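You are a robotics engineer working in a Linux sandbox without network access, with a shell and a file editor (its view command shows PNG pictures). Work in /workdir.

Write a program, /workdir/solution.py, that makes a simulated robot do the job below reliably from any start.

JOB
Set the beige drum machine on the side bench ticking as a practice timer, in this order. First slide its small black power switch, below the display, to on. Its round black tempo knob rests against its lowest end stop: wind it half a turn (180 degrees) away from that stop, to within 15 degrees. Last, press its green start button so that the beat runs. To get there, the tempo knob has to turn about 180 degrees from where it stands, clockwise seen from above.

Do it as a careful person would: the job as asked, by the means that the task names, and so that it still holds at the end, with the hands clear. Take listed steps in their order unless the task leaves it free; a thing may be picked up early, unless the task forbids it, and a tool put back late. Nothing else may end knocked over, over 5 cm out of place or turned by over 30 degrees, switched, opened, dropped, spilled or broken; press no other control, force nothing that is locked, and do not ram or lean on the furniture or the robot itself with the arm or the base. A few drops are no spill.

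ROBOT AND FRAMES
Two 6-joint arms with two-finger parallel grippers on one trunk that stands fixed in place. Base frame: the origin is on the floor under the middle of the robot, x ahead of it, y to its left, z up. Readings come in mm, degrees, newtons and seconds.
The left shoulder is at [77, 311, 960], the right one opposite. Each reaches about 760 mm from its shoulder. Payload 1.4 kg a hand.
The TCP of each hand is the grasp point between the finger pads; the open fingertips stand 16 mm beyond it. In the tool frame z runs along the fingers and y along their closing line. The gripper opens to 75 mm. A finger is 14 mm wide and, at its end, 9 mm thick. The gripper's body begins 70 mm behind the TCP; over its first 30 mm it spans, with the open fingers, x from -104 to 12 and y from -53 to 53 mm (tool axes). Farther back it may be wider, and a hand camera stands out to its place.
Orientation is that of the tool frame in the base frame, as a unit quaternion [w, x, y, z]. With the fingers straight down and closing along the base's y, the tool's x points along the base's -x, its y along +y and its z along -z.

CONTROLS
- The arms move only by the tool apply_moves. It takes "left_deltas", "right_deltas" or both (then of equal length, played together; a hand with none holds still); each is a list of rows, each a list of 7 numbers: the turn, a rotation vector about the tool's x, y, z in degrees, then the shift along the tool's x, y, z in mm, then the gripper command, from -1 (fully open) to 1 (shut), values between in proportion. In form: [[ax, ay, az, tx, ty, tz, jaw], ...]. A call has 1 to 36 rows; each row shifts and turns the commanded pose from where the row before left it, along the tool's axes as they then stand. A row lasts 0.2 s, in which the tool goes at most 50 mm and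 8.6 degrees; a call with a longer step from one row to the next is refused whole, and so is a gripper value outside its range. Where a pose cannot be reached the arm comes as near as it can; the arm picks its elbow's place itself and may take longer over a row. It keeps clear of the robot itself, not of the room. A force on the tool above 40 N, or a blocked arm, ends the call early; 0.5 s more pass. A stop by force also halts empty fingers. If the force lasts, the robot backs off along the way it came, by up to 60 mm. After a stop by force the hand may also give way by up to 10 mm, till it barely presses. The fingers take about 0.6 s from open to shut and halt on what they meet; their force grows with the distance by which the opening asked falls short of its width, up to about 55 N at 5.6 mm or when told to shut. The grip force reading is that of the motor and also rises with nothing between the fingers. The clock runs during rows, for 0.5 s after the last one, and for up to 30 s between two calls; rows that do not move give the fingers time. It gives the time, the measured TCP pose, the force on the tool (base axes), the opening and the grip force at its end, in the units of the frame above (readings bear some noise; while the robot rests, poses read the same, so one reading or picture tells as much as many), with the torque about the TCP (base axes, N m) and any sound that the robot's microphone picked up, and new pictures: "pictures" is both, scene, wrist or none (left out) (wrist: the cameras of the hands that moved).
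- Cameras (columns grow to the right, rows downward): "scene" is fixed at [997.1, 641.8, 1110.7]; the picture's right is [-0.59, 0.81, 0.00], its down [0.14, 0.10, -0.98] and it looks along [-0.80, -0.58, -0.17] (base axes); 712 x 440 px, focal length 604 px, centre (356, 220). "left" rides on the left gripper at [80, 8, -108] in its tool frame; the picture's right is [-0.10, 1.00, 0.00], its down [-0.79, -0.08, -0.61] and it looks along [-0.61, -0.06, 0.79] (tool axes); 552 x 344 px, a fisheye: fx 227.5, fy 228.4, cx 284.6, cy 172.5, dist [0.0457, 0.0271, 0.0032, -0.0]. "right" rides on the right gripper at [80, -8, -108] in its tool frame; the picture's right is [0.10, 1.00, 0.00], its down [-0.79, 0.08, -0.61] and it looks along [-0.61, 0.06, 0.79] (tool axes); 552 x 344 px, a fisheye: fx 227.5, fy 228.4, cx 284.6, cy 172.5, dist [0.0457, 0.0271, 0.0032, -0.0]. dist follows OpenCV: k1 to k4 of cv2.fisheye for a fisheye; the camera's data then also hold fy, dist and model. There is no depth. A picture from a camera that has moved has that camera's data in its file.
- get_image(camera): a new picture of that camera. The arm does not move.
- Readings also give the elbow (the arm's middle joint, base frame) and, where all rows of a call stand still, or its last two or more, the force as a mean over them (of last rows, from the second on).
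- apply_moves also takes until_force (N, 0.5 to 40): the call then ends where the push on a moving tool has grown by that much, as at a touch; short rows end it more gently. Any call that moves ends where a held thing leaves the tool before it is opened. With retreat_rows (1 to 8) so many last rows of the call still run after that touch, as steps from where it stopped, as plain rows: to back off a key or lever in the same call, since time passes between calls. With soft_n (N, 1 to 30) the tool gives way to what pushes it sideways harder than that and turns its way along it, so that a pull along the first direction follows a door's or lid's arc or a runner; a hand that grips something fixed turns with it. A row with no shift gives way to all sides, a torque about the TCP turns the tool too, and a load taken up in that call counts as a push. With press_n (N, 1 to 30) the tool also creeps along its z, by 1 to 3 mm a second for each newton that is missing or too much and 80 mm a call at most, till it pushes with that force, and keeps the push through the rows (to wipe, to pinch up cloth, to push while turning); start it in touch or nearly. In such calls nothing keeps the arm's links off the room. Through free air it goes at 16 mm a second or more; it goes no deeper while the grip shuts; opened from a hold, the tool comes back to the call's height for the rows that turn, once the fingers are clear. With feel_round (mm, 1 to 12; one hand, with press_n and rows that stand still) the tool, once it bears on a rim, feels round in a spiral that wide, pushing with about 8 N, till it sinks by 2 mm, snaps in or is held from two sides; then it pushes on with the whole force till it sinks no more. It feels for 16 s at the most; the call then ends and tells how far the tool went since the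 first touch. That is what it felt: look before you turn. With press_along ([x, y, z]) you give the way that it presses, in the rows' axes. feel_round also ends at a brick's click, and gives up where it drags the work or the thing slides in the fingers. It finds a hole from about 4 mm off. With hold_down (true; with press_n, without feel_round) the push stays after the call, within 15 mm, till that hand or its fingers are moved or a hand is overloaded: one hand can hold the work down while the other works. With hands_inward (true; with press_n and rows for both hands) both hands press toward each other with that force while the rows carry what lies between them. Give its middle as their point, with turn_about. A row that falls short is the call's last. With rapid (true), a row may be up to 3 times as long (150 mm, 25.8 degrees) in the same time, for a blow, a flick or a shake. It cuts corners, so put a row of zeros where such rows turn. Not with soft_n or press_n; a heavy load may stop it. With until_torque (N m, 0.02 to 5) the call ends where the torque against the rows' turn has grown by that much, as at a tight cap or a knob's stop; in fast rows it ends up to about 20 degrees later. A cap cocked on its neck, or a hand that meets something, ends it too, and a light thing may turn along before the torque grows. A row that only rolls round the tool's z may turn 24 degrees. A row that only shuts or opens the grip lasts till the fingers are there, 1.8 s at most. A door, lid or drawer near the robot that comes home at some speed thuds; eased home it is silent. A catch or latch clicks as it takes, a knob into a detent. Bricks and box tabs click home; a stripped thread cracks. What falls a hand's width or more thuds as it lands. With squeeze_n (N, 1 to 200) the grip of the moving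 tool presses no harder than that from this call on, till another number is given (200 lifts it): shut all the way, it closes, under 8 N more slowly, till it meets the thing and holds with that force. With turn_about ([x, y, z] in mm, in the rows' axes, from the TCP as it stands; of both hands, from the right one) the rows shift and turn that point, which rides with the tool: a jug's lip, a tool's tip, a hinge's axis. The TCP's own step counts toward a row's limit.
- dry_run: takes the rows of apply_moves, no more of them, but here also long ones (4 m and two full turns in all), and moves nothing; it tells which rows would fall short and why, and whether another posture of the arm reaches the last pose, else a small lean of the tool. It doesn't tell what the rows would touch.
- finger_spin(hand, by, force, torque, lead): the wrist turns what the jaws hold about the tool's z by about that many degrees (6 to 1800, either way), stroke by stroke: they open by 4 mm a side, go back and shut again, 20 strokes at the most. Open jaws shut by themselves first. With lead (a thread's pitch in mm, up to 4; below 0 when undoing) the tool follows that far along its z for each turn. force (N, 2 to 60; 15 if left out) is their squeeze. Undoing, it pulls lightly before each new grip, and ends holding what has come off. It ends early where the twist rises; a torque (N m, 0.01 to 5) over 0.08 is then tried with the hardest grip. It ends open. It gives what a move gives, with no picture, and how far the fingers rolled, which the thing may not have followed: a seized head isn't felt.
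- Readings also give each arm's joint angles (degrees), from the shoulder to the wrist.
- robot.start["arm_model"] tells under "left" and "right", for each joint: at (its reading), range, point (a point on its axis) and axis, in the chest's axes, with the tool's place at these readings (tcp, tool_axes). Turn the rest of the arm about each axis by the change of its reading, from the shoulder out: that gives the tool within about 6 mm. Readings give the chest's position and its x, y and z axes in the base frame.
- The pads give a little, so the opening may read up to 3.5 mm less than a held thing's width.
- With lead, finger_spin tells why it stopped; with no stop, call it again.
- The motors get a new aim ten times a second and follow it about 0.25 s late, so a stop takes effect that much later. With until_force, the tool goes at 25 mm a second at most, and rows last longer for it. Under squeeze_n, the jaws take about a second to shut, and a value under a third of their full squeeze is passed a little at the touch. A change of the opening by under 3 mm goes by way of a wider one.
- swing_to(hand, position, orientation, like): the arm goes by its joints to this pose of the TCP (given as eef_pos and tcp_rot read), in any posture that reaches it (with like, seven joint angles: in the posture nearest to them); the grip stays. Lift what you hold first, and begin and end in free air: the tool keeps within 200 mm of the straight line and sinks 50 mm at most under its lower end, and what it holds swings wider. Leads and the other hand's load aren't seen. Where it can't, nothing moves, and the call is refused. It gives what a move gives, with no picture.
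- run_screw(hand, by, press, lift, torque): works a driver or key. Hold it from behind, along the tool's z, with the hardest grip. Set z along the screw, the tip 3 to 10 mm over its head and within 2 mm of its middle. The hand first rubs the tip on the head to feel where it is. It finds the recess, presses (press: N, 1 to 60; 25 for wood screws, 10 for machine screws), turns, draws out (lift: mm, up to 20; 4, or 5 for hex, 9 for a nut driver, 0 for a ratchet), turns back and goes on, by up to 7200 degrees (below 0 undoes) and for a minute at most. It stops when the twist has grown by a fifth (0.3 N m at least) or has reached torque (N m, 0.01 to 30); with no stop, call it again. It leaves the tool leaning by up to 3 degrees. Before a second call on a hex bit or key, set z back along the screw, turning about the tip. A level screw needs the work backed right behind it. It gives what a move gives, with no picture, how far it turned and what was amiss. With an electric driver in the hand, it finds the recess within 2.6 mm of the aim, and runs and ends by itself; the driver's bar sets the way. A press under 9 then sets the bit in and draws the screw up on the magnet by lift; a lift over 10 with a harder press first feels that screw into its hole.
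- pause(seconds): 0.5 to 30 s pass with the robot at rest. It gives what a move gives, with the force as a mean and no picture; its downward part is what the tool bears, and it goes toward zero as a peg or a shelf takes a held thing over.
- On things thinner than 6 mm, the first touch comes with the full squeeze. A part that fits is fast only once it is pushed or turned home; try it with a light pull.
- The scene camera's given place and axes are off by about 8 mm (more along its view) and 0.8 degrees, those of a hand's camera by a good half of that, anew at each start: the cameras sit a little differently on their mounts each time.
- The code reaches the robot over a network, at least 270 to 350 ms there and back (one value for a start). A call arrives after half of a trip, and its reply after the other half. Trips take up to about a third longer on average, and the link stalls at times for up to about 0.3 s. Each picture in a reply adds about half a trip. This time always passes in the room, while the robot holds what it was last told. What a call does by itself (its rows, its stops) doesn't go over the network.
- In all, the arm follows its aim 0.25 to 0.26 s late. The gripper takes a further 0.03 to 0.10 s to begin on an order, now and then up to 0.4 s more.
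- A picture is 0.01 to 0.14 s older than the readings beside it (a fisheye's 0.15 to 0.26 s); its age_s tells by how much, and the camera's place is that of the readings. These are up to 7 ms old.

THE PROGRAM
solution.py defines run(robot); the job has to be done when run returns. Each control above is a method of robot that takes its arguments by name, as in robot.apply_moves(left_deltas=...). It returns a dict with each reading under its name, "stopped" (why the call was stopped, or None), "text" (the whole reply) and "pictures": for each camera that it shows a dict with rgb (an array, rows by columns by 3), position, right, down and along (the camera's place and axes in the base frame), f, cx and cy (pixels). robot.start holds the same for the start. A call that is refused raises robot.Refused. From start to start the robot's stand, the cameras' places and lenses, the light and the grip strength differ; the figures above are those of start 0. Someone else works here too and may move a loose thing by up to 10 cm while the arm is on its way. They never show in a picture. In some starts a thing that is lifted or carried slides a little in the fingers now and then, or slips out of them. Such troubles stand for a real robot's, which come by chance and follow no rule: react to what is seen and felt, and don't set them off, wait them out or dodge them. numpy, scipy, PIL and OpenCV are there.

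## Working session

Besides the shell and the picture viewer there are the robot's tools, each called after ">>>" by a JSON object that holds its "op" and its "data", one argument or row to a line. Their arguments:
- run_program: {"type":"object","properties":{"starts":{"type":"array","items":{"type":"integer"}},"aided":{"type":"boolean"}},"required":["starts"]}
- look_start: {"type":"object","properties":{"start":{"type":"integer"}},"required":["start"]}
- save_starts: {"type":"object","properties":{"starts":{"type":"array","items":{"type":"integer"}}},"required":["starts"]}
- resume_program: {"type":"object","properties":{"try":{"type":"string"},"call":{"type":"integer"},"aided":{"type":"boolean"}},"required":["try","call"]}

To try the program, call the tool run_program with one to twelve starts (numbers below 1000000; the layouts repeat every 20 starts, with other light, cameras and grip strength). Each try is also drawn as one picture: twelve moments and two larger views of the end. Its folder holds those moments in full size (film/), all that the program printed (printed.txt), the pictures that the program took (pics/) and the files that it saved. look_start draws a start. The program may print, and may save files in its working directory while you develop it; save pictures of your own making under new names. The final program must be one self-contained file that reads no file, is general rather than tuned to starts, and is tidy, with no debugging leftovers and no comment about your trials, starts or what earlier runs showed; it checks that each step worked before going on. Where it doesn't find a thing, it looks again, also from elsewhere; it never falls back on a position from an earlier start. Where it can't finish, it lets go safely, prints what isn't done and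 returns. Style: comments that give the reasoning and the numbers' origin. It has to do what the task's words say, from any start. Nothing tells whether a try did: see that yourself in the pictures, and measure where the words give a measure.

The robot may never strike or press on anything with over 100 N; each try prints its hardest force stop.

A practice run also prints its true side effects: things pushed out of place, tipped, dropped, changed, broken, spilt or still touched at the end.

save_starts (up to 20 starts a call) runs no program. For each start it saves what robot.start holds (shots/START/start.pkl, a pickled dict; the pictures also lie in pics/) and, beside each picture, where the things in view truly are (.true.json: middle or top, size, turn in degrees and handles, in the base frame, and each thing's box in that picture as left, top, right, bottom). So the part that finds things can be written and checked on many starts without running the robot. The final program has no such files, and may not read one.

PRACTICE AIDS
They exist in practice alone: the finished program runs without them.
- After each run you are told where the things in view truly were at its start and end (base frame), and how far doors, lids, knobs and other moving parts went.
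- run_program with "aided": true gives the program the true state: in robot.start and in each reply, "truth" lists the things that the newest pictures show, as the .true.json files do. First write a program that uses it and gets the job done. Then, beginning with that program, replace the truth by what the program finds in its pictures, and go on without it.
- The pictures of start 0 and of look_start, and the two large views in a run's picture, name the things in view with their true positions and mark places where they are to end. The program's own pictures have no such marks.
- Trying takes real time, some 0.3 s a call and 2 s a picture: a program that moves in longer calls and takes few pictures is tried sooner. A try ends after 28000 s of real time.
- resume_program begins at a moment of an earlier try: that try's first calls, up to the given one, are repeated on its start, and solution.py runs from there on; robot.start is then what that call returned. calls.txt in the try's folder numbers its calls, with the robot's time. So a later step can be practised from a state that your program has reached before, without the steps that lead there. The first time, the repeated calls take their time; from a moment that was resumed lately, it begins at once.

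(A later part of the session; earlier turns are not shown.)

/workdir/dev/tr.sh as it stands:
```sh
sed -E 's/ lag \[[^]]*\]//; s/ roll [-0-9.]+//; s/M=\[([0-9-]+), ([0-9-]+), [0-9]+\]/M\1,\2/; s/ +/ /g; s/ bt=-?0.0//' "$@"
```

```bash
cd /workdir; bash dev/tr.sh runs/014_start3/trace.txt | sed -n '14,200p' | sed -E 's/ sw=[0-9.]+ kn=[0-9.]+//; s/ [0-9.]+\/[0-9.]+ sl.* p[-0-9]+//' | cut -c1-170; grep " r t" runs/014_start4/trace.txt | sed -n 5,8p | cut -c1-120
```

```text
 TEXT 21 heard: click
21 r t81 tip [ 78.5 37.4 1.6] hd 111.6 lean 17.1 w 0.0 F [-4.1 -2.1 3.2] bt=1.5 M510,-1 -90 L0
22 r t85 tip [ 80.2 33.3 16.7] hd 111.6 lean 15.9 w 0.0 F [ 2.3 0.1 -2.8] M510,-1 -90 L0
RES touch3 BAD1/ok0 [ 79.6 34.6 7.2] [ 78.5 37.4 1.6] [1.5] [-4.1, -2.1, 3.2]
23 r t88 tip [ 78.3 37.8 11.2] hd 111.6 lean 16.4 w 0.0 F [-6.6 -3.2 0.1] M510,-1 -90 L0
24 r t92 tip [ 79.3 35.1 9.2] hd 111.3 lean 16.0 w 0.0 F [-6.8 -2.7 0.7] M510,-1 -90 L0
 TEXT 25 heard: click
25 r t97 tip [ 78.3 37.8 1.5] hd 111.2 lean 16.1 w 0.0 F [ 4.8 2.4 5.2] bt=1.5 M510,-1 -90 L0
26 r t100 tip [ 79.3 35.1 23.7] hd 111.3 lean 15.3 w 0.0 F [-1.2 -0.4 -1. ] M510,-1 -90 L0
RES touch10 BAD1/ok0 [ 79.3 35.1 9.2] [ 78.3 37.8 1.5] [1.5] [4.8, 2.4, 5.2]
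27 r t104 tip [ 78.1 37.3 6.9] hd 111.3 lean 15.2 w 0.0 F [-6.1 -2.6 0.3] M510,-1 -90 L0
 TEXT 28 heard: click
28 r t108 tip [ 78.3 37.2 1.5] hd 111.3 lean 14.7 w 0.0 F [-5.4 -2.3 3.1] bt=1.5 M510,-1 -90 L1
29 r t111 tip [ 78.2 37.2 21.6] hd 111.3 lean 14.6 w 0.0 F [ 1.7 1.3 -0.9] M510,-1 -90 L1
RES jt ok1/ok0 [ 78.1 37.3 6.9] [ 78.3 37.2 1.5] [1.5] [-5.4, -2.3, 3.1]
30 r t115 tip [ 77.3 38.6 13. ] hd 111.4 lean 14.7 w 0.0 F [-2. -0.9 0.2] M510,-1 -90 L1
31 r t119 tip [ 79.3 36.4 4. ] hd 111.7 lean 13.6 w 0.0 F [-2.6 0.3 0.9] M510,-1 -90 L1
 TEXT 32 heard: click
32 r t123 tip [ 77.6 41. 4.7] hd 111.7 lean 13.2 w 0.0 F [-3.1 -1.5 2.1] M510,-1 -90 L1
33 r t127 tip [ 80.1 37. 12.6] hd 111.4 lean 13.9 w 0.0 F [-0.8 0.3 1.4] M510,-1 -90 L1
 TEXT 34 heard: click
34 r t130 tip [ 79.1 39.4 2.8] hd 111.3 lean 12.8 w 0.0 F [-4.1 -1.9 1.9] M510,-1 -90 L1
35 r t134 tip [ 79.2 38.4 11.8] hd 111.3 lean 13.7 w 0.0 F [-2.6 -1.1 0.2] M510,-1 -90 L1
36 r t138 tip [ 79.5 35.1 11.6] hd 111.6 lean 13.6 w 0.0 F [-0.8 -0.3 0.5] M510,-1 -90 L1
37 r t142 tip [ 78.1 37.3 6.4] hd 111.6 lean 14.0 w 0.0 F [-1.9 0.4 1.2] M510,-1 -90 L1
 TEXT 38 heard: click, click, click
38 r t146 tip [ 78.4 36.2 1.4] hd 111.6 lean 13.6 w 0.0 F [-2.5 -0.5 4.6] bt=1.5 M510,-1 -90 L1
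39 r t149 tip [ 78.2 36.1 23.1] hd 111.6 lean 13.0 w 0.0 F [-3.7 -0.8 0.1] M510,-1 -90 L1
RES sh BAD3/ok0 [ 78.1 37.3 6.4] [ 78.4 36.2 1.4] [1.5] [-2.5, -0.5, 4.6]
40 r t153 tip [ 79.2 33.2 14. ] hd 111.6 lean 13.3 w 0.0 F [-0.4 -0.4 0.4] M510,-1 -90 L1
41 r t157 tip [ 79. 34.2 4.2] hd 111.6 lean 13.1 w 0.0 F [-3. -0.4 1.1] M510,-1 -90 L1
42 r t161 tip [ 76. 40.9 7.8] hd 111.6 lean 13.9 w 0.0 F [-4.6 -1.3 1.4] M510,-1 -90 L1
 TEXT 43 heard: click
43 r t165 tip [ 80.1 32.2 3.4] hd 111.6 lean 12.4 w 0.0 F [-0.1 1.4 0.5] M510,-1 -90 L0
44 r t169 tip [ 76. 41. 13.8] hd 111.3 lean 14.0 w 0.0 F [-4. -0.9 0.9] M510,-1 -90 L0
45 r t173 tip [ 81.5 30.7 6.8] hd 111.7 lean 12.3 w 0.0 F [-0.2 0.8 0.6] M510,-1 -90 L0
46 r t177 tip [ 78. 39.3 7.5] hd 111.3 lean 13.6 w 0.0 F [-3.4 -0.2 1.4] M510,-1 -90 L0
47 r t182 tip [ 80.1 34.7 7.4] hd 111.4 lean 13.0 w 0.0 F [-3.3 -1.8 1.4] M510,-1 -90 L0
 TEXT 48 heard: click, click
48 r t185 tip [ 79.8 35.6 1.3] hd 111.4 lean 13.2 w 0.0 F [-0.6 -0.3 4.9] bt=1.5 M510,-1 -90 L1
 TEXT 49 heard: click, click
49 r t188 tip [ 80. 37.6 31.8] hd 111.6 lean 14.2 w 0.0 F [ 1. 0.9 -0.7] M510,-1 -90 L0
RES touch3 ok2/BAD2 [ 80.1 34.7 7.4] [ 79.8 35.6 1.3] [1.5] [-0.6, -0.3, 4.9]
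50 r t192 tip [ 82.9 31.6 4.8] hd 111.6 lean 12.3 w 0.0 F [-1.5 -0.7 0.6] M510,-1 -90 L0
 TEXT 51 heard: click, click
51 r t196 tip [ 77.2 41. 8.7] hd 111.5 lean 13.2 w 0.0 F [-2.6 -0.1 3.4] M510,-1 -90 L1
 TEXT 52 heard: click
52 r t200 tip [ 77.9 39.2 11. ] hd 111.5 lean 12.9 w 0.0 F [-2.1 -0.4 1.6] M510,-1 -90 L0
 TEXT 53 heard: click, click
53 r t204 tip [83.7 26.6 -0. ] hd 111.5 lean 10.9 w 0.0 F [ 3.8 1.5 -0.3] bt=1.5 M510,-1 -90 L0
 TEXT 54 heard: click, click
54 r t208 tip [ 76.7 42.1 12.4] hd 111.5 lean 13.4 w 0.0 F [-1.5 -1.5 2. ] M510,-1 -90 L0
55 r t212 tip [ 79.7 35.4 10.2] hd 111.5 lean 13.5 w 0.0 F [ 2.7 1.4 0.7] M510,-1 -90 L0
 TEXT 56 heard: click, click, click, click
 TEXT 56 stops so far: 1, the hardest at 40 N
 TEXT 56 stopped in row 10 (right hand): the force on the tool passed its limit at 40 N (the readings are from after the stop); the commanded pose is now the measured one
Done touch10 the right arm did not finish a move: stopped in row 10 (right hand): the force on the tool passed its limit at 40 N (the readings are from after the stop); t
 TEXT 57 stops so far: 1, the hardest at 40 N
 TEXT 58 stops so far: 1, the hardest at 40 N
58 r t221 tip [ 84.3 38.3 9.4] hd 111.3 lean 13.3 w 0.0 F [-3.4 -1.6 -0.1] M508,5 -90 L1
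 TEXT 59 stops so far: 1, the hardest at 40 N
59 r t225 tip [ 76.2 38.4 8.1] hd 111.6 lean 13.9 w 0.0 F [-3.8 -0.9 1.8] M508,5 -90 L1
 TEXT 60 heard: click, click, click, click
 TEXT 60 stops so far: 1, the hardest at 40 N
60 r t228 tip [ 76.9 37. 1.5] hd 111.6 lean 13.1 w 0.0 F [ 3.7 0.8 4.6] bt=1.5 M508,5 -90 L0
 TEXT 61 stops so far: 1, the hardest at 40 N
61 r t231 tip [ 73.3 43.5 33. ] hd 111.7 lean 15.2 w 0.0 F [-3. -1.1 0.8] M508,5 -90 L0
RES jt ok4/ok0 [ 76.2 38.4 8.1] [ 76.9 37. 1.5] [1.5] [3.7, 0.8, 4.6]
 TEXT 62 stops so far: 1, the hardest at 40 N
62 r t235 tip [ 80.1 28.8 6. ] hd 111.7 lean 11.8 w 0.0 F [-1.9 0. 0.7] M508,5 -90 L0
 TEXT 63 stops so far: 1, the hardest at 40 N
63 r t239 tip [ 75. 43. 10.6] hd 111.6 lean 14.4 w 0.0 F [-2.7 -1.5 1.8] M508,5 -90 L0
 TEXT 64 stops so far: 1, the hardest at 40 N
64 r t243 tip [ 79.1 34.1 12.5] hd 111.3 lean 13.4 w 0.0 F [-1.3 -1.1 0.6] M508,5 -90 L0
 TEXT 65 stops so far: 1, the hardest at 40 N
65 r t247 tip [ 78.5 35.8 7.6] hd 111.4 lean 13.8 w 0.0 F [-3.1 -0.1 1. ] M508,5 -90 L0
 TEXT 66 heard: click
 TEXT 66 stops so far: 1, the hardest at 40 N
66 r t250 tip [ 78.5 36.8 1.4] hd 111.7 lean 13.0 w 0.0 F [-3.4 -0.3 3.9] bt=1.5 M508,5 -90 L1
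 TEXT 67 stops so far: 1, the hardest at 40 N
67 r t253 tip [ 80. 34. 15.4] hd 111.7 lean 13.1 w 0.0 F [ 2.8 1.4 -1. ] M508,5 -90 L1
RES sh ok1/ok0 [ 78.5 35.8 7.6] [ 78.5 36.8 1.4] [1.5] [-3.4, -0.3, 3.9]
 TEXT 68 stops so far: 1, the hardest at 40 N
68 r t257 tip [ 77.9 39.1 4.2] hd 111.7 lean 13.1 w 0.0 F [ 0.9 0.4 -0.1] M508,5 -90 L1
 TEXT 69 stops so far: 1, the hardest at 40 N
69 r t261 tip [ 79.6 34.9 9.9] hd 111.5 lean 12.9 w 0.0 F [-3.7 -2.4 1.4] M508,5 -90 L0
 TEXT 70 heard: click
 TEXT 70 stops so far: 1, the hardest at 40 N
70 r t264 tip [ 79.7 34.9 1.4] hd 111.5 lean 12.8 w 0.0 F [ 0.9 1.6 4.3] bt=1.5 M508,5 -90 L1
 TEXT 71 stops so far: 1, the hardest at 40 N
71 r t268 tip [ 81.6 30.7 23.1] hd 111.5 lean 12.7 w 0.0 F [ 4.1 2.2 -0.9] M508,5 -90 L1
RES touch3 ok1/ok0 [ 79.6 34.9 9.9] [ 79.7 34.9 1.4] [1.5] [0.9, 1.6, 4.3]
 TEXT 72 stops so far: 1, the hardest at 40 N
72 r t271 tip [ 79. 37.2 6.3] hd 111.5 lean 12.9 w 0.0 F [-4.1 -1.9 1.6] M508,5 -90 L1
 TEXT 73 heard: click
 TEXT 73 stops so far: 1, the hardest at 40 N
73 r t276 tip [ 79.3 37.1 1.5] hd 111.5 lean 13.5 w 0.0 F [-0.2 -0.5 2.4] bt=1.5 M508,5 -90 L0
 TEXT 74 stops so far: 1, the hardest at 40 N
74 r t279 tip [ 78.2 39.5 35.4] hd 111.5 lean 14.4 w 0.0 F [-3.8 -2.3 2.1] M508,5 -90 L0
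RES touch10 ok1/ok0 [ 79. 37.2 6.3] [ 79.3 37.1 1.5] [1.5] [-0.2, -0.5, 2.4]
 TEXT 75 stops so far: 1, the hardest at 40 N
75 r t282 tip [ 77.7 41.1 10.2] hd 111.5 lean 13.4 w 0.0 F [-2.6 -0.4 1.4] M508,5 -90 L0
 TEXT 76 stops so far: 1, the hardest at 40 N
76 r t286 tip [ 82. 31.9 6.1] hd 111.5 lean 12.4 w 0.0 F [ 0.4 0.3 1.4] M508,5 -90 L0
 TEXT 77 heard: click
 TEXT 77 stops so far: 1, the hardest at 40 N
77 r t290 tip [ 76. 44.9 9.7] hd 111.4 lean 14.0 w 0.0 F [-2.4 -0.3 1.3] M508,5 -90 L1
 TEXT 78 stops so far: 1, the hardest at 40 N
78 r t294 tip [ 81.7 30.5 5.4] hd 111.4 lean 12.0 w 0.0 F [-2.6 -1.1 1.4] M508,5 -90 L1
 TEXT 79 stops so far: 1, the hardest at 40 N
79 r t298 tip [ 78.3 37.5 7.1] hd 111.4 lean 13.8 w 0.0 F [-3.1 -1.2 0.9] M508,5 -90 L1
 TEXT 80 heard: click, click
 TEXT 80 stops so far: 2, the hardest at 40 N
 TEXT 80 stopped in row 3 (right hand): the force on the tool passed its limit at 40 N (the readings are from after the stop); the commanded pose is now the measured one
Done jt the right arm did not finish a move: stopped in row 3 (right hand): the force on the tool passed its limit at 40 N (the readings are from after the stop); the com
 TEXT 81 stops so far: 2, the hardest at 40 N
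 TEXT 82 stops so far: 2, the hardest at 40 N
82 r t305 tip [ 78.3 37.8 11.7] hd 111.4 lean 14.4 w 0.0 F [-0.4 0.1 1.2] M508,5 -90 L1
 TEXT 83 heard: click
 TEXT 83 stops so far: 3, the hardest at 40 N
 TEXT 83 stopped in row 3 (right hand): the force on the tool passed its limit at 40 N (the readings are from after the stop); the commanded pose is now the measured one
20 r t76 tip [ 78.9  36.    8.2] hd 117.1 lean 10.0 roll 0.1 w 0.3 lag [-0.2  0.7 -0.6 -0.1 -0.2 -0.2] F [-3.8 -0.9  0.6
21 r t79 tip [ 77.9  38.5   1.6] hd 117.0 lean 10.4 roll 0.3 w 0.3 lag [-0.1  1.6  0.4  0.2 -0.  -0.2] F [-3.5 -1.6  4.6
22 r t83 tip [ 81.1  33.5  19.4] hd 117.0 lean 8.7 roll 0.3 w 0.3 lag [-0.1 -0.7 -1.   0.5  0.1 -0.2] F [-0.9  0.  -2. ]
23 r t87 tip [ 79.4  36.8  10. ] hd 117.0 lean 9.8 roll 0.4 w 0.3 lag [ 0.   0.4  0.1 -0.8  0.1 -0.2] F [-3.6 -2.   1.7]
```

```bash
cd /workdir && ls && wc -l src/*.py && cat src/p2.py
```

```text
dev
pics
runs
shots
solution.py
src
start0
   51 src/dbg.py
  339 src/p1.py
  447 src/p2.py
  837 total


# ------------------------------------------------------ reading the controls


def patch(picture, view, x, y, z):
    """The colours at a grid of places on the panel, one row a place."""
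    x, y = (axis.ravel() for axis in np.meshgrid(x, y))
    pixels = project(picture, view, np.c_[x, y, np.full(len(x), z)])
    return np.transpose([sample(np.float32(picture["rgb"][..., k]), pixels) for k in range(3)])


def switch_slide(picture, view):
    """How far the switch stands from OFF: where a nub-sized patch is darkest."""
    x, y, half_x, _, height = SWITCH
    slides = np.arange(-3, SWITCH_TRAVEL + 3.1, 0.25)
    nub = x + np.linspace(-half_x, half_x, 9)
    shades = [patch(picture, view, nub + s, y + np.arange(-2, 3), height / 2).mean() for s in slides]
    return slides[np.argmin(shades)]


def display_lit(picture, view):
    """Whether the display glows; its text and the fingers may hide most of it."""
    x, y, half_x, half_y, height = DISPLAY
    span = np.linspace(-0.8, 0.8, 20)
    return greenish(patch(picture, view, x + half_x * span, y + half_y * span, height)).mean() > 0.2


def pointer_angle(picture, view):
    """The direction of the white line on the knob, anticlockwise from the panel's x."""
    x, y, inner, outer, height = POINTER
    angles = np.arange(360)
    rays = np.linspace(inner, outer, 12)[:, None] * np.exp(1j * np.radians(angles))
    points = np.dstack([x + rays.real, y + rays.imag, np.full(rays.shape, height)])
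    shades = sample(brightness(picture), project(picture, view, points)).mean(0)
    shades = gaussian_filter1d(shades, 4, mode="wrap")
    if not shades.max() > 1.5 * np.median(shades):
        raise Unfinished("the knob's pointer cannot be made out")
    return angles[shades.argmax()]


def lamp_lit(picture, view):
    """Whether the lamp beside the display glows, as it does while the beat runs."""
    span = np.arange(-4, 4.1, 0.25)
    colours = patch(picture, view, LAMP[0] + span, LAMP[1] + span, 0.5)
    red, green, _ = (colours / np.median(colours, axis=0)).T
    # Against the beige round it, the lamp is a quarter redder when lit and a
    # third as bright when dark; the limits lie halfway.
    if (red - green).max() > 0.12:
        return True
    if red.min() < 0.7:
        return False
    raise Unfinished("the run lamp cannot be made out")


# ------------------------------------------------------------------- the arm

ELBOW = 2
# The TCP lies 44 mm off the roll axis and 250 mm below the wrist. Leaning out
# by that ratio sets the wrist right over the fingertips, so the hand can turn
# on the spot while the heavy joints rest.
LEAN = 10.0
CAMERA = np.array([80.0, 0.0, -108.0])  # in tool axes: as the hand leans out, it nears the panel
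FINGERS_DOWN = np.diag([-1.0, 1.0, -1.0])
# Friction lets the tip rest anywhere within about 2.5 mm sideways and 8 mm in
# height of its aim, by the way each joint last turned. So a fine move always
# ends with the same run, from this offset (outward from the shoulder, to the
# left, up), which spans that slack: the lag then repeats within a millimetre.
RUN_IN = np.array([-7.0, 4.0, 16.0])
# Hand straight ahead of its own shoulder, at the height at which it starts.
PARKED = np.array([0.0, 5.0, 90.0, 85.0, 90.0, 0.0])
# Other places to look from at that height: inward, farther ahead, outward.
LOOKOUTS = np.array([[35.0, 5, 90, 85, 90, 0], [20, 20, 70, 75, 90, 0], [-25, 5, 90, 85, 90, 0]])


def tip_place(tool):
    """Where the fingertips' middle is, with the height of their lowest corner."""
    corners = apply(tool, np.array([FINGER_BACK[0], FINGER_PAD[0]]) * [1, 0, 1])
    return np.r_[corners[:, :2].mean(0), corners[:, 2].min()]


class Arm:
    """One arm, steered by its camera toward places in the panel's frame."""

    def __init__(self, robot, side):
        self.robot, self.side = robot, side
        model = robot.start["arm_model"][side]
        self.real = np.any(model["axis"], axis=1)  # one of the seven joints is a dummy
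        self.rest, self.points, self.axes, limits = (
            np.array(model[key], float)[self.real] for key in ("at", "point", "axis", "range"))
        self.axes /= np.linalg.norm(self.axes, axis=1, keepdims=True)
        self.low, self.high = limits[:, 0] + 4, limits[:, 1] - 4  # room for the lag
        self.low[ELBOW] = 45.0  # a straighter elbow magnifies every error
        self.chest = pose(np.transpose(robot.start["chest axes"]), robot.start["chest position"])
        self.tcp = pose(Rotation.from_matrix(np.transpose(model["tool_axes"])).as_matrix(), model["tcp"])
        self.shoulder = apply(self.chest, self.points[0])
        self.take(robot.start)
        self.aim = self.joints  # the joint angles last commanded
        self.lag = np.zeros(6)  # aim less readings after the last run-in
        self.opening = FULL_OPENING  # the opening last commanded
        self.offsets = np.zeros(6)  # true joint angles less their readings
        self.panel = None  # its pose in the base frame, as this arm has it
        self.fingers = None  # the tool's view from the hand camera
        self.open_pictures = [robot.start["pictures"][side]]
        self.sight = None  # the last picture and the panel's view in it

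    def take(self, reply):
        self.reply = reply
        self.joints = np.array(reply[self.side + "_joint angles"])[self.real]
        self.width = reply[self.side + "_gripper_width"]

    def forward(self, joints):
        """The tool's pose in the base frame at these joint angles."""
        turns = Rotation.from_rotvec(self.axes * (joints - self.rest)[:, None], degrees=True).as_matrix()
        chain = self.chest
        for rotation, point in zip(turns, self.points):
            chain = chain @ pose(rotation, point - rotation @ point)
        return chain @ self.tcp

    def tool(self, joints=None):
        """The tool's pose in the panel's frame."""
        return inv(self.panel) @ self.forward((self.joints if joints is None else joints) + self.offsets)

    def tip(self):
        return tip_place(self.tool())

    def heading(self):
        """Where the hand faces on the panel: at right angles to its closing line."""
        line = self.tool()[:2, 1]
        return np.degrees(np.arctan2(-line[0], line[1]))

    def bearing(self, point):
        """The heading from the shoulder to a point: the wrist is straight there."""
        way = point[:2] - apply(inv(self.panel), [*self.shoulder[:2], self.panel[2, 3]])[:2]
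        return np.degrees(np.arctan2(way[1], way[0]))

    def solve(self, point, heading, start):
        """Joint angles that set the tip there; the hand leans farther out where the reach needs it."""
        wanted = turn("z", heading) @ turn("y", -LEAN) @ FINGERS_DOWN
        low, high = np.minimum(self.low, start - 1e-3), np.maximum(self.high, start + 1e-3)

        def misfit(joints):
            tool = self.tool(joints)
            return np.r_[tip_place(tool) - point, rotvec(wanted.T @ tool[:3, :3]) * [1, 0.04, 1]]

        joints = least_squares(misfit, start, bounds=(low, high)).x
        tool = self.tool(joints)
        if np.linalg.norm(tip_place(tool) - point) > 1 or apply(tool, CAMERA)[2] < 25:
            raise Unfinished(f"the {self.side} arm cannot reach there")
        return joints

    def shifted(self, joints, shift):
        """Joint angles that carry the tool from these by a shift, without turning it."""
        wanted = inv(pose(np.eye(3), shift) @ self.tool(joints))
        return least_squares(lambda angles: pose_gap(wanted @ self.tool(angles)), joints).x

    def route(self, point, heading):
        """Joint goals along a straight way of the tip, 15 degrees of heading apart."""
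        start, facing, goals = self.tip(), self.heading(), [self.joints]
        swing = wrap(heading - facing)
        for share in np.linspace(0, 1, int(abs(swing) / 15) + 2)[1:]:
            goals.append(self.solve(start + share * (point - start), facing + share * swing, goals[-1]))
        return goals[1:]

    def move(self, legs=(), pictures="wrist", **options):
        """Go through legs of (joint goal, mm a row), then rest till all is still."""
        poses = [self.forward(self.aim)]
        for goal, pace in legs:
            last, self.aim = self.aim, goal + self.lag
            path = [self.forward(joints) for joints in np.linspace(last, self.aim, 9)]
            turns, shifts = np.linalg.norm(steps_between(path).reshape(-1, 2, 3), axis=2).max(0)
            # A row may turn 8.6 degrees; slow legs turn more slowly too.
            rows = 8 * max(shifts / pace, turns / min(pace, 7))
            poses += [self.forward(joints) for joints in np.linspace(last, self.aim, int(rows) + 2)[1:]]
        # The arm trails by 0.25 s and a picture is up to 0.26 s old.
        poses += [poses[-1]] * 3
        jaw = float(1 - 2 * self.opening / FULL_OPENING)
        rows = [step + [jaw] for step in steps_between(poses).tolist()]
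        while rows:
            batch, rows = rows[:36], rows[36:]
            try:
                self.take(self.robot.apply_moves(
                    **{self.side + "_deltas": batch}, pictures="none" if rows else pictures, **options))
                trouble = self.reply["stopped"] or ("out of reach" in self.reply["text"] and "out of reach")
            except self.robot.Refused as refusal:
                trouble = refusal
            if trouble:
                self.aim, self.lag = self.joints, np.zeros(6)
                raise Unfinished(f"the {self.side} arm did not finish a move: {trouble}")

    def grip(self, opening, **options):
        self.opening = opening
        self.move(**options)

    def see(self):
        """Place the panel, and so the tip on it, from the last reply's picture."""
        picture = self.reply["pictures"][self.side]
        if self.opening == FULL_OPENING:
            self.open_pictures.append(picture)
            fingers = fit_fingers(self.open_pictures, inv(camera_pose(picture)) @ self.forward(self.joints))
            self.fingers = self.fingers if fingers is None else fingers
        if self.fingers is None:
            raise Unfinished(f"the {self.side} camera does not make out its fingers")
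        free = free_pixels(picture, self.fingers, self.width)
        view = fit_panel(picture, free, self.fingers @ inv(self.tool()))
        view = search_panel(picture, free) if view is None else view
        if view is None:
            raise Unfinished(f"the {self.side} camera lost the drum machine")
        self.sight = picture, view
        self.panel = self.forward(self.joints + self.offsets) @ inv(self.fingers) @ view

    def go(self, point, heading, pace=6.0, trust=1.0):
        """Set the tip on a point by way of the run-in, and see where it got to."""
        run_in = turn("z", self.bearing(point)) @ RUN_IN
        goals = self.route(point + run_in, heading)
        goal = self.solve(point, heading, goals[-1])
        # The repeated corner is a row of rest, so that it is not cut.
        goals[-1:] = [self.shifted(goal, run_in)] * 2
        self.move([(corner, pace) for corner in goals] + [(goal, 4.0)])
        self.lag = self.lag + trust * (self.aim - self.joints - self.lag)
        self.see()

    def settle(self, point, heading, aside, height):
        """Correct by sight till the tip is that near to a point, sideways and in height."""
        for _ in range(10):
            miss = self.tip() - point
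            if np.hypot(*miss[:2]) > 15:
                raise Unfinished("the drum machine is no longer under the hand")
            if np.hypot(*miss[:2]) <= aside and abs(miss[2]) <= height and abs(wrap(self.heading() - heading)) < 4:
                return
            # Part of each miss is chance; learning all of it would swing to and fro.
            self.go(point, heading, trust=0.6)
        raise Unfinished(f"the {self.side} hand does not settle on its place")

    def hover(self, point, heading, opening):
        """Come from anywhere to 25 mm over the panel at a point: twice the knob's height."""
        self.rise(55)
        # Before it has seen the panel itself, an arm may be 40 mm off. It
        # stays back a little, so that the fingers do not hide the panel.
        if self.tip()[2] > 130:
            self.go(np.r_[point[:2], 115] + turn("z", heading) @ [-45, 0, 0], heading, 20)
        # Someone may move the machine meanwhile: follow it at a safe height.
        for _ in range(4):
            self.go(np.r_[point[:2], 55], heading, 15)
            if np.hypot(*(self.tip() - point)[:2]) < 15:
                break
        self.grip(opening, pictures="none")
        self.settle(np.r_[point[:2], 25], heading, 4, 4)

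    def rise(self, height):
        """Draw the hand back along its fingers till the tip is that high."""
        tool = self.tool()
        short = height - tip_place(tool)[2]
        if short > 10:
            self.move([(self.shifted(self.joints, short * tool[:3, 2] / tool[2, 2]), 10)], pictures="none")

    def let_go(self):
        """Open by 8 mm a side from what is held: no farther, with other controls near."""
        if self.opening == 0 and self.width > 4:
            self.grip(min(self.width + 16, FULL_OPENING))

    def park(self):
        """Let go, rise clear of the controls and go home."""
        if np.abs(self.joints - PARKED).max() < 4:
            return
        self.let_go()
        if self.panel is not None:
            self.rise(70)
        self.opening = FULL_OPENING
        self.move([(PARKED, 30)], pictures="none")

    def learn_offsets(self, point, headings):
        """Fit the joints' offsets to what the camera sees at these headings.

        They reach 6 degrees, which would swing the tip 5 mm off its spot
        during a stroke and drag the machine along. Gives the sights taken.
        """
        sights, stands = [], []
        for heading in headings:
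            self.settle(point, heading, 8, 8)
            sights.append(self.sight)
            stands.append((self.joints, self.tool()))

        def misfit(x):
            base = inv(self.panel @ nudge(x[6:]))
            gaps = np.array([pose_gap(inv(tool) @ base @ self.forward(joints + x[:6])) for joints, tool in stands])
            # The camera is good to 0.25 degrees and 0.5 mm; offsets are some 3 degrees.
            return np.r_[gaps[:, :3].ravel() / 0.25, gaps[:, 3:].ravel() / 0.5, x[:6] / 3]

        self.offsets = least_squares(misfit, np.r_[self.offsets, np.zeros(6)]).x[:6]
        self.panel = self.forward(self.joints + self.offsets) @ inv(stands[-1][1])
        return sights


# ------------------------------------------------------------------- the job

WIND = 180.0  # clockwise from the knob's stop
# A third of the 15 degrees allowed; the pointer reads true within about 4.
WIND_TOLERANCE = 5.0
# The hand turns up to half of this to each side: farther round, the fingers
# hide much of the panel from the camera.
LONGEST_STROKE = 66.0
# Enough for switch and knob, which move with a few newtons, and gentle to both.
SQUEEZE = 14.0


def switched_on(sight):
    return switch_slide(*sight) > SWITCH_TRAVEL - 1.5 and display_lit(*sight)


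class Job:
    """Each step first reads its control, so a step that broke off can be begun again."""

    def __init__(self, robot):
        self.robot = robot
        self.arms = [Arm(robot, side) for side in ("left", "right")]
        self.working = None  # the arm that is at the machine
        self.stop_angle = None  # the pointer's direction at the knob's stop

    def pictures(self):
        """Ever new pictures of the bench: from where the cameras are, then from elsewhere."""
        for camera in ("right", "left", "scene"):
            yield self.robot.get_image(camera=camera)["pictures"][camera]
        for arm in self.arms:
            self.withdraw()
            for lookout in LOOKOUTS:
                arm.move([(lookout, 30)])
                yield arm.reply["pictures"][arm.side]

    def locate(self):
        """The panel's pose in the base frame, laid level."""
        for picture in self.pictures():
            view = search_panel(picture, free_pixels(picture))
            if view is not None:
                panel = camera_pose(picture) @ view
                return pose(turn("z", np.degrees(np.arctan2(panel[1, 0], panel[0, 0]))), panel[:3, 3])
        raise Unfinished("the drum machine was not found")

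    def arm_for(self, control):
        """The arm whose shoulder is nearest to a control, with the other out of its way."""
        panel = self.locate() if self.working is None else self.working.panel
        place = apply(panel, [*control[:2], 0])
        arm, other = sorted(self.arms, key=lambda arm: np.linalg.norm((arm.shoulder - place)[:2]))
        other.park()
        arm.panel, self.working = panel, arm
        return arm

    def withdraw(self):
        """Take both hands home; the machine is looked for anew after that."""
        self.working = None
        for arm in self.arms:
            for _ in range(2):  # a move that was stopped is worth one more go
                try:
                    arm.park()
                except Unfinished as why:
                    print("While withdrawing:", why)

    def wound(self, sight):
        """How far the knob stands from its stop; the 90 degrees it cannot reach are split evenly."""
        return (self.stop_angle - pointer_angle(*sight) + 45) % 360 - 45

    def switch_on(self):
        """Shut the fingers over ON: one of them sweeps the nub there, the other ends the push."""
        arm = self.arm_for(SWITCH)
        # A millimetre past ON, to reach the switch's end; and just off the
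        # panel, as fingers that rest on it drag the light machine along.
        point = np.array([SWITCH[0] + SWITCH_TRAVEL + 1, SWITCH[1] + 1, 1.6])
        heading = 90 if abs(wrap(arm.bearing(point) - 90)) < 90 else -90
        arm.hover(point, heading, 46)  # leaves 6 mm between finger and nub at OFF
        for _ in range(3):
            if switched_on(arm.sight):
                return
            arm.settle(point + [0, 0, 9], heading, 3, 4)
            arm.settle(point, heading, 2, 1.2)
            arm.grip(0, pictures="none", squeeze_n=SQUEEZE)
            arm.let_go()
            arm.go(point + [0, 0, 25], heading)
            arm.grip(46)
            arm.see()
        raise Unfinished("the switch does not stay on")

    def wind_knob(self):
        """Turn the knob in strokes, reading its pointer after each."""
        arm = self.arm_for(KNOB)
        # Holds the knob's upper 7 mm and stays above the start button beside it.
        point = np.array([*POINTER[:2], 5.0])
        middle = arm.bearing(point)
        arm.hover(point, middle, 2 * KNOB[2] + 16)
        sights = arm.learn_offsets(point + [0, 0, 25], middle + np.array([0, -30, 30]))
        if self.stop_angle is None:
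            angles = np.array([pointer_angle(*sight) for sight in sights])
            self.stop_angle = angles[0] + np.median(wrap(angles - angles[0]))
        for _ in range(7):
            rest = WIND - self.wound(arm.sight)
            if abs(rest) <= WIND_TOLERANCE:
                return
            stroke = rest / np.ceil(abs(rest) / LONGEST_STROKE)
            arm.settle(point, middle + stroke / 2, 2, 1.8)
            arm.grip(0, squeeze_n=SQUEEZE)
            if abs(arm.width - 2 * KNOB[2]) > 3.5:  # what the pads give
                raise Unfinished("the fingers did not close on the knob")
            arm.see()
            arm.move([(goal, 5) for goal in arm.route(arm.tip(), arm.heading() - stroke)], pictures="none")
            arm.let_go()
            arm.see()
        raise Unfinished("the knob does not follow the fingers")

    def start_beat(self):
        """Press the button with the shut fingers: once only, as a second press stops the beat."""
        arm = self.arm_for(BUTTON)
        heading = arm.bearing(np.array(BUTTON))
        # The leaning fingers touch with their near corner, so aim a little beyond the middle.
        point = np.array([*BUTTON[:2], BUTTON[3]]) + turn("z", heading) @ [2.5, 0, 0]
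        arm.hover(point, heading, 0)
        # The soft arm gives about 0.4 N a millimetre and the button takes 3 N.
        for depth in (14, 18, 22):
            if lamp_lit(*arm.sight):
                break
            arm.settle(point + [0, 0, 7], heading, 2, 2.5)
            down, up = (arm.solve(point + [0, 0, z], heading, arm.joints) for z in (-depth, 35))
            arm.move([(down, 5)] * 4 + [(up, 10)])  # three rows at the bottom, for the arm to get there
            arm.see()
        if not lamp_lit(*arm.sight):
            raise Unfinished("the beat does not start")

    def attempt(self, step):
        """Whether a step worked, in up to four goes with a fresh look before each new one."""
        for _ in range(4):
            try:
                step()
                return True
            except Unfinished as why:
                print("Backing off:", why)
                self.withdraw()
        return False


def run(robot):
    job = Job(robot)
    steps = {"slide the power switch to on": job.switch_on,
             "wind the tempo knob half a turn": job.wind_knob,
             "start the beat": job.start_beat}
    left = list(steps)
    while left and job.attempt(steps[left[0]]):
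        left.pop(0)
    job.withdraw()
    print("Not done: " + "; ".join(left) if left else "Done: switched on, knob wound half a turn, beat running.")
```

```bash
cd /workdir && cat src/p1.py
```

```text
"""Switch the drum machine on, wind its tempo knob half a turn, start the beat.

The controls are smaller than the error of the arms' readings, so every move
is steered by a hand camera: it sees the panel and its own fingers at once,
which gives the fingertips' place on the panel without the readings.
Lengths are in mm and angles in degrees; a pose is a 4 x 4 matrix.
"""
import cv2
import numpy as np
from scipy.ndimage import gaussian_filter1d, map_coordinates
from scipy.optimize import least_squares
from scipy.spatial.transform import Rotation

# The machine's shape, measured from pictures. Panel frame: the origin is the
# middle of the top face, x runs to the player's right, y away from the player
# and z up. Boxes are (x, y, half width, half depth, height), round parts
# (x, y, radius, height).
PADS = [(x, -36.0, 18.8, 17.9, 3.0) for x in (-69.0, -23.0, 23.0, 69.0)]
DISPLAY = (-44.8, 35.8, 38.9, 9.5, 0.2)
SWITCH = (-78.0, 4.0, 4.35, 3.3, 5.0)  # at OFF
SWITCH_TRAVEL = 11.0  # along +x to ON
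KNOB = (42.0, 35.6, 8.5, 12.3)
POINTER = (42.0, 36.0, 1.5, 7.0, 13.4)  # its pivot, inner and outer radius, height
BUTTON = (80.0, 33.9, 7.85, 2.3)
LAMP = (10.6, 35.6)
FACE = (99.0, 64.3)  # half width between the wooden cheeks, half depth

# A finger's outline as its camera sees it, measured from pictures, in tool
# axes with y counted outward from the pad; both lines start at the tip.
FINGER_BACK = np.array([[5.5, 2.6, 16.0], [5.3, 7.5, -11.0], [5.6, 24.6, -53.0]])
FINGER_PAD = np.array([[-5.6, 0.3, 16.0], [-11.0, -0.65, 6.8], [-57.0, 2.8, -40.1]])
FINGER_END = np.array([5.0, 1.3, 16.0])
FULL_OPENING = 75.0


class Unfinished(Exception):
    """A step cannot be done, or cannot be shown to have worked."""


# ---------------------------------------------------------------- geometry

inv = np.linalg.inv


def pose(rotation, position):
    matrix = np.eye(4)
    matrix[:3, :3], matrix[:3, 3] = rotation, position
    return matrix


def turn(axis, degrees):
    return Rotation.from_euler(axis, degrees, degrees=True).as_matrix()


def nudge(x):
    """The pose of a rotation vector x[:3] and a shift x[3:6]."""
    return pose(Rotation.from_rotvec(x[:3], degrees=True).as_matrix(), x[3:6])


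def rotvec(rotation):
    return Rotation.from_matrix(rotation).as_rotvec(degrees=True)


def pose_gap(matrix):
    """A pose as a rotation vector and a shift: the reverse of nudge."""
    return np.r_[rotvec(matrix[:3, :3]), matrix[:3, 3]]


def steps_between(poses):
    """Each pose's turn and shift to the next, in its own axes."""
    return np.array([pose_gap(inv(a) @ b) for a, b in zip(poses, poses[1:])])


def apply(matrix, points):
    return np.asarray(points) @ matrix[:3, :3].T + matrix[:3, 3]


def wrap(degrees):
    return (degrees + 180.0) % 360.0 - 180.0


def camera_pose(picture):
    axes = np.array([picture["right"], picture["down"], picture["along"]]).T
    return pose(Rotation.from_matrix(axes).as_matrix(), picture["position"])


def project(picture, view, points):
    """Pixels of points; view is the pose of their frame in the camera's."""
    p = apply(view, points)
    radius = np.hypot(p[..., 0], p[..., 1]) + 1e-9
    angle = np.arctan2(radius, p[..., 2])
    if picture.get("model") == "fisheye":
        spread = angle * np.polyval([*picture["dist"][::-1], 1.0], angle**2)
    else:
        spread = np.tan(np.minimum(angle, 1.5))  # behind the lens: far outside
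    focal = [picture["f"], picture.get("fy", picture["f"])]
    return p[..., :2] * (spread / radius)[..., None] * focal + [picture["cx"], picture["cy"]]


def sample(image, pixels, outside=np.nan):
    return map_coordinates(image, [pixels[..., 1], pixels[..., 0]], order=1, cval=outside)


def brightness(picture):
    return picture["rgb"].astype(np.float32) @ np.float32([0.3, 0.5, 0.2])


def greenish(colours):
    """The lit display has a quarter more green than red and blue; the beige under 5 % more."""
    return colours[..., 1] > 1.14 * colours[..., ::2].mean(-1) + 2


# ------------------------------------------------- fitting outlines to edges
# An outline is (points, tangents, outward); every part is dark inside and
# brighter outward.


def outline_in_picture(picture, view, outline):
    """An outline's pixels and their unit normals toward the bright side."""
    points, tangents, outward = outline
    pixels = project(picture, view, points)
    along = project(picture, view, points + 0.5 * tangents) - pixels
    out = project(picture, view, points + 0.5 * outward) - pixels
    normals = along[:, ::-1] * [1, -1]
    normals *= np.sign((normals * out).sum(1, keepdims=True))
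    return pixels, normals / (np.linalg.norm(normals, axis=1, keepdims=True) + 1e-9)


def find_edges(image, pixels, normals, reach):
    """The dark-to-bright step within reach px of each pixel, and if it is clear."""
    steps = np.arange(-reach - 2, reach + 2.01, 0.25)
    line = pixels[:, None] + steps[:, None] * normals[:, None]
    across = (normals[:, ::-1] * [1, -1])[:, None]
    profile = np.mean([sample(image, line + k * across) for k in (-0.7, 0, 0.7)], axis=0)
    clear = np.isfinite(profile).all(1)
    profile = np.nan_to_num(profile)
    slope = gaussian_filter1d(profile, 2.4, axis=1, order=1, mode="nearest")
    # Of two like steps, the nearer one is the likelier.
    favoured = slope * np.exp(-0.5 * (steps / (1.2 * reach)) ** 2)
    row, k = np.arange(len(pixels)), favoured[:, 8:-8].argmax(1) + 8
    before, peak, after = slope[row, k - 1], slope[row, k], slope[row, k + 1]
    vertex = 0.5 * (before - after) / np.minimum(before - 2 * peak + after, -1e-9)
    offset = steps[k] + 0.25 * np.clip(vertex, -2, 2)
    # A true edge is half as bright again outside; shadows are softer than
    # that, and the fisheye's black rim is darker than any part.
    dark, bright = profile[row, k - 7], profile[row, k + 7]
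    clear &= (bright > 1.45 * dark + 4) & (dark > 3)
    return pixels + offset[:, None] * normals, clear


def fit_outline(picture, image, view, outline_at, reaches, turn_cost=0.0):
    """Refine a view; give it with the share of the outline that lies on edges."""
    first = view
    for reach in reaches:
        outline = outline_at(view)
        edges, clear = find_edges(image, *outline_in_picture(picture, view, outline), reach)
        if clear.sum() < 20:
            return view, 0.0
        normals = outline_in_picture(picture, view, outline)[1][clear]
        points, edges = outline[0][clear], edges[clear]

        def misfit(x):
            # x[6] is the blur's shift of all edges toward their dark side.
            moved = view @ nudge(x)
            gaps = ((project(picture, moved, points) - edges) * normals).sum(1) + x[6]
            return np.r_[gaps, turn_cost * rotvec(moved[:3, :3] @ first[:3, :3].T), 2 * x[6]]

        fit = least_squares(misfit, np.zeros(7), loss="cauchy", f_scale=reach / 6, max_nfev=15)
        view = view @ nudge(fit.x)
    return view, (np.abs(fit.fun[:-4]) < 0.7).sum() / len(clear)


# ---------------------------------------------------------------- the panel


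def box_rim(x, y, half_x, half_y):
    """Points round a rectangle, 3 mm short of its corners, with their normals."""
    for n, reach, half in (((1, 0), half_x, half_y), ((0, 1), half_y, half_x)):
        for side in (np.array(n), -np.array(n)):
            for s in np.linspace(3 - half, half - 3, int(half // 2)):
                yield (x, y) + reach * side + s * side[::-1], side


def round_rim(x, y, radius):
    for angle in np.radians(np.arange(0, 360, 18)):
        normal = np.array([np.cos(angle), np.sin(angle)])
        yield (x, y) + radius * normal, normal


def panel_edges():
    """Rows (x, y, normal x, normal y, foot, top) of the panel's fixed edges."""
    rows = [(*p, *n, 0, box[4]) for box in PADS for p, n in box_rim(*box[:4])]
    rows += [(*p, *n, 0, part[3]) for part in (KNOB, BUTTON) for p, n in round_rim(*part[:3])]
    # The face's own rim is rounded, so it shows a little below the top.
    rows += [(x, FACE[1], 0, -1, -0.6, -0.6) for x in np.linspace(-90, 90, 19)]
    rows += [(s * FACE[0], y, -s, 0, -0.9, -0.9) for s in (-1, 1) for y in np.linspace(-55, 55, 12)]
    return np.array(rows)


def panel_sketch():
    """The panel from above at CELL mm a pixel: beige is 1, dark parts are 0."""
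    x, y = np.meshgrid(np.arange(-107.5, 108), np.arange(-61.5, 62))
    light = np.abs(x) < FACE[0]
    for box in PADS + [DISPLAY, SWITCH]:
        light &= (np.abs(x - box[0]) > box[2]) | (np.abs(y - box[1]) > box[3])
    for part in (KNOB, BUTTON):
        light &= np.hypot(x - part[0], y - part[1]) > part[2]
    return cv2.resize(np.float32(light), None, fx=1 / CELL, fy=1 / CELL, interpolation=cv2.INTER_AREA)


CELL = 4.0  # half the gap between two pads
PANEL_EDGES = panel_edges()
PANEL_SKETCH = panel_sketch()


def from_above(picture, free, view, shape):
    """The plane z = 0 of a view at CELL mm a pixel, and the part of it that is seen."""
    cells = np.dstack(np.meshgrid(range(shape[1]), range(shape[0]))) - (np.array(shape[::-1]) - 1) / 2
    pixels = project(picture, view, np.dstack([CELL * cells, np.zeros(shape)]))
    # Blur by about half a cell, or near things would be sampled as noise.
    blur = np.clip(picture["f"] / abs(inv(view)[2, 3]), 0.5, 3.0)
    # Green counts as dark, so that the display looks alike whether lit or not.
    image = brightness(picture)
    image[greenish(picture["rgb"])] *= 0.2
    soft = cv2.GaussianBlur(image, (0, 0), blur)
    return sample(soft, pixels, 0.0), sample(free, pixels, 0.0) > 0.99


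def detail(image, seen):
    """An image less its mean over about a pad's width; 0 where it is not seen."""
    weight = np.float32(seen)
    mean = cv2.GaussianBlur(image * weight, (0, 0), 4) / (cv2.GaussianBlur(weight, (0, 0), 4) + 1e-6)
    return (image - mean) * weight


def fit_panel(picture, free, view):
    """Refine the panel's view on the free pixels; None if it is not the panel."""
    place, normal, foot, top = np.hsplit(PANEL_EDGES, [2, 4, 5])
    outward = np.c_[normal, np.zeros(len(normal))]

    def outline_at(view):
        # A raised part is outlined by its foot on the side that faces the
        # camera and by its top on the other.
        facing = ((inv(view)[:2, 3] - place) * normal).sum(1, keepdims=True) > 0
        points = np.c_[place, np.where(facing, foot, top)]
        seen = sample(free, project(picture, view, points), 0.0) > 0.99
        return points[seen], np.cross([0, 0, 1], outward[seen]), outward[seen]

    view, share = fit_outline(picture, brightness(picture), view, outline_at, (12, 8, 5, 3, 2, 2))
    above, seen = from_above(picture, free, view, PANEL_SKETCH.shape)
    # The panel lies level, and the readings are off by 6 degrees or so.
    level = (camera_pose(picture) @ view)[2, 2] > np.cos(np.radians(15))
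    fit_panel.last = share, seen.mean(), 0
    if not level or share < 0.6 or seen.mean() < 0.5:
        return None
    # Lettering, grille and shadows are not in the sketch, so it is never perfect.
    likeness = np.corrcoef(above[seen], PANEL_SKETCH[seen])[0, 1]
    fit_panel.last = share, seen.mean(), likeness
    return view if likeness > 0.6 else None


def search_panel(picture, free):
    """The panel's view, wherever it lies level before the robot; or None."""
    camera, size = camera_pose(picture), 240  # a square of cells that holds both arms' reach
    middle = (size - 1) / 2
    sketch = detail(PANEL_SKETCH, np.ones(PANEL_SKETCH.shape))
    sketch_middle = (np.array(sketch.shape[::-1]) - 1) / 2
    # A faint grain keeps blank regions from matching by chance.
    grain = np.float32(np.random.default_rng(0).normal(0, 0.05, (size, size)))
    matches = []
    # A match bears some 5 % in scale and 5 degrees in heading.
    for z in camera[2, 3] - np.geomspace(60, 900, 34):
        if not 650 < z < 920:  # bench heights, below the shoulders
            continue
        plane = inv(camera) @ pose(np.eye(3), [500, 0, z])
        above, seen = from_above(picture, free, plane, (size, size))
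        above = detail(np.log(above + 10), seen)
        for heading in range(0, 360, 8):
            spin = cv2.getRotationMatrix2D((middle, middle), heading, 1)
            turned = cv2.warpAffine(above, spin, (size, size)) + grain
            _, score, _, corner = cv2.minMaxLoc(cv2.matchTemplate(turned, sketch, cv2.TM_CCOEFF_NORMED))
            offset = turn("z", heading) @ [*CELL * (corner + sketch_middle - middle), 0]
            matches.append((score, plane @ pose(turn("z", heading), offset)))
    matches.sort(key=lambda match: -match[0])
    for k,(score, guess) in enumerate(matches[:8]):
        view = fit_panel(picture, free, guess)
        search_panel.last = k, score
        if view is not None:
            return view
    return None


# -------------------------------------------------------------- the fingers


def finger_outline():
    """The outline of both fully open fingers, in tool axes."""
    rows = []
    for line, counts, out in ((FINGER_BACK, (10, 12), 1), (FINGER_PAD, (5, 14), -1)):
        for a, b, count in zip(line, line[1:], counts):
            tangent = (b - a) / np.linalg.norm(b - a)
            rows += [(a + s * (b - a), tangent, (0, out, 0)) for s in np.linspace(0.15, 0.9, count)]
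    rows += [(FINGER_END, (0, 1, 0), (0, 0, 1))] * 2  # alone in fixing the length, so it counts twice
    rows = np.array(rows, float)
    rows[:, 0, 1] += FULL_OPENING / 2
    return tuple(np.concatenate([rows, rows * [1, -1, 1]]).swapaxes(0, 1))


def fit_fingers(pictures, nominal):
    """The tool's true view from its own camera, or None.

    The fingers stand still in these pictures while the room behind them
    changes, so the mean shows them alone. Red less blue sets the grey fingers
    off from the wood as well as from the panel.
    """
    warmth = [np.maximum(p["rgb"] @ np.float32([1, 0, -0.7]), 0) + 4 for p in pictures]
    image, picture, outline = np.mean(warmth, axis=0), pictures[-1], finger_outline()
    # The mount may be off by some 4 mm each way: try shifts of up to three times that.
    span = np.arange(-12, 12.1, 1.5)
    shifts = np.stack(np.meshgrid(span, span, span), -1).reshape(-1, 3)
    pixels = project(picture, nominal, outline[0] + shifts[:, None])
    step = 2 * outline_in_picture(picture, nominal, outline)[1]
    soft = cv2.GaussianBlur(np.log(image), (0, 0), 1.0)
    contrast = sample(soft, pixels + step, 0.0) - sample(soft, pixels - step, 0.0)
    shift = shifts[np.clip(contrast, -0.1, 0.5).mean(1).argmax()]
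    # The mount's turn is within half a degree, so a degree costs a pixel.
    view, share = fit_outline(picture, image, nominal @ pose(np.eye(3), shift), lambda _: outline, (4, 3, 2), 1.0)
    fit_fingers.last = share
    return view if share >= 0.4 else None


def free_pixels(picture, fingers=None, opening=FULL_OPENING):
    """1 where the room shows, 0 on the lens's black rim and within 3 px of a finger."""
    hidden = np.uint8(brightness(picture) < 3)
    if fingers is not None:
        corners = np.vstack([FINGER_BACK, FINGER_PAD[::-1]]) + [0, opening / 2, 0]
        for side in (1, -1):
            cv2.fillPoly(hidden, [np.int32(project(picture, fingers, corners * [1, side, 1]).round())], 1)
    return 1 - np.float32(cv2.dilate(hidden, np.ones((7, 7), np.uint8)))
```

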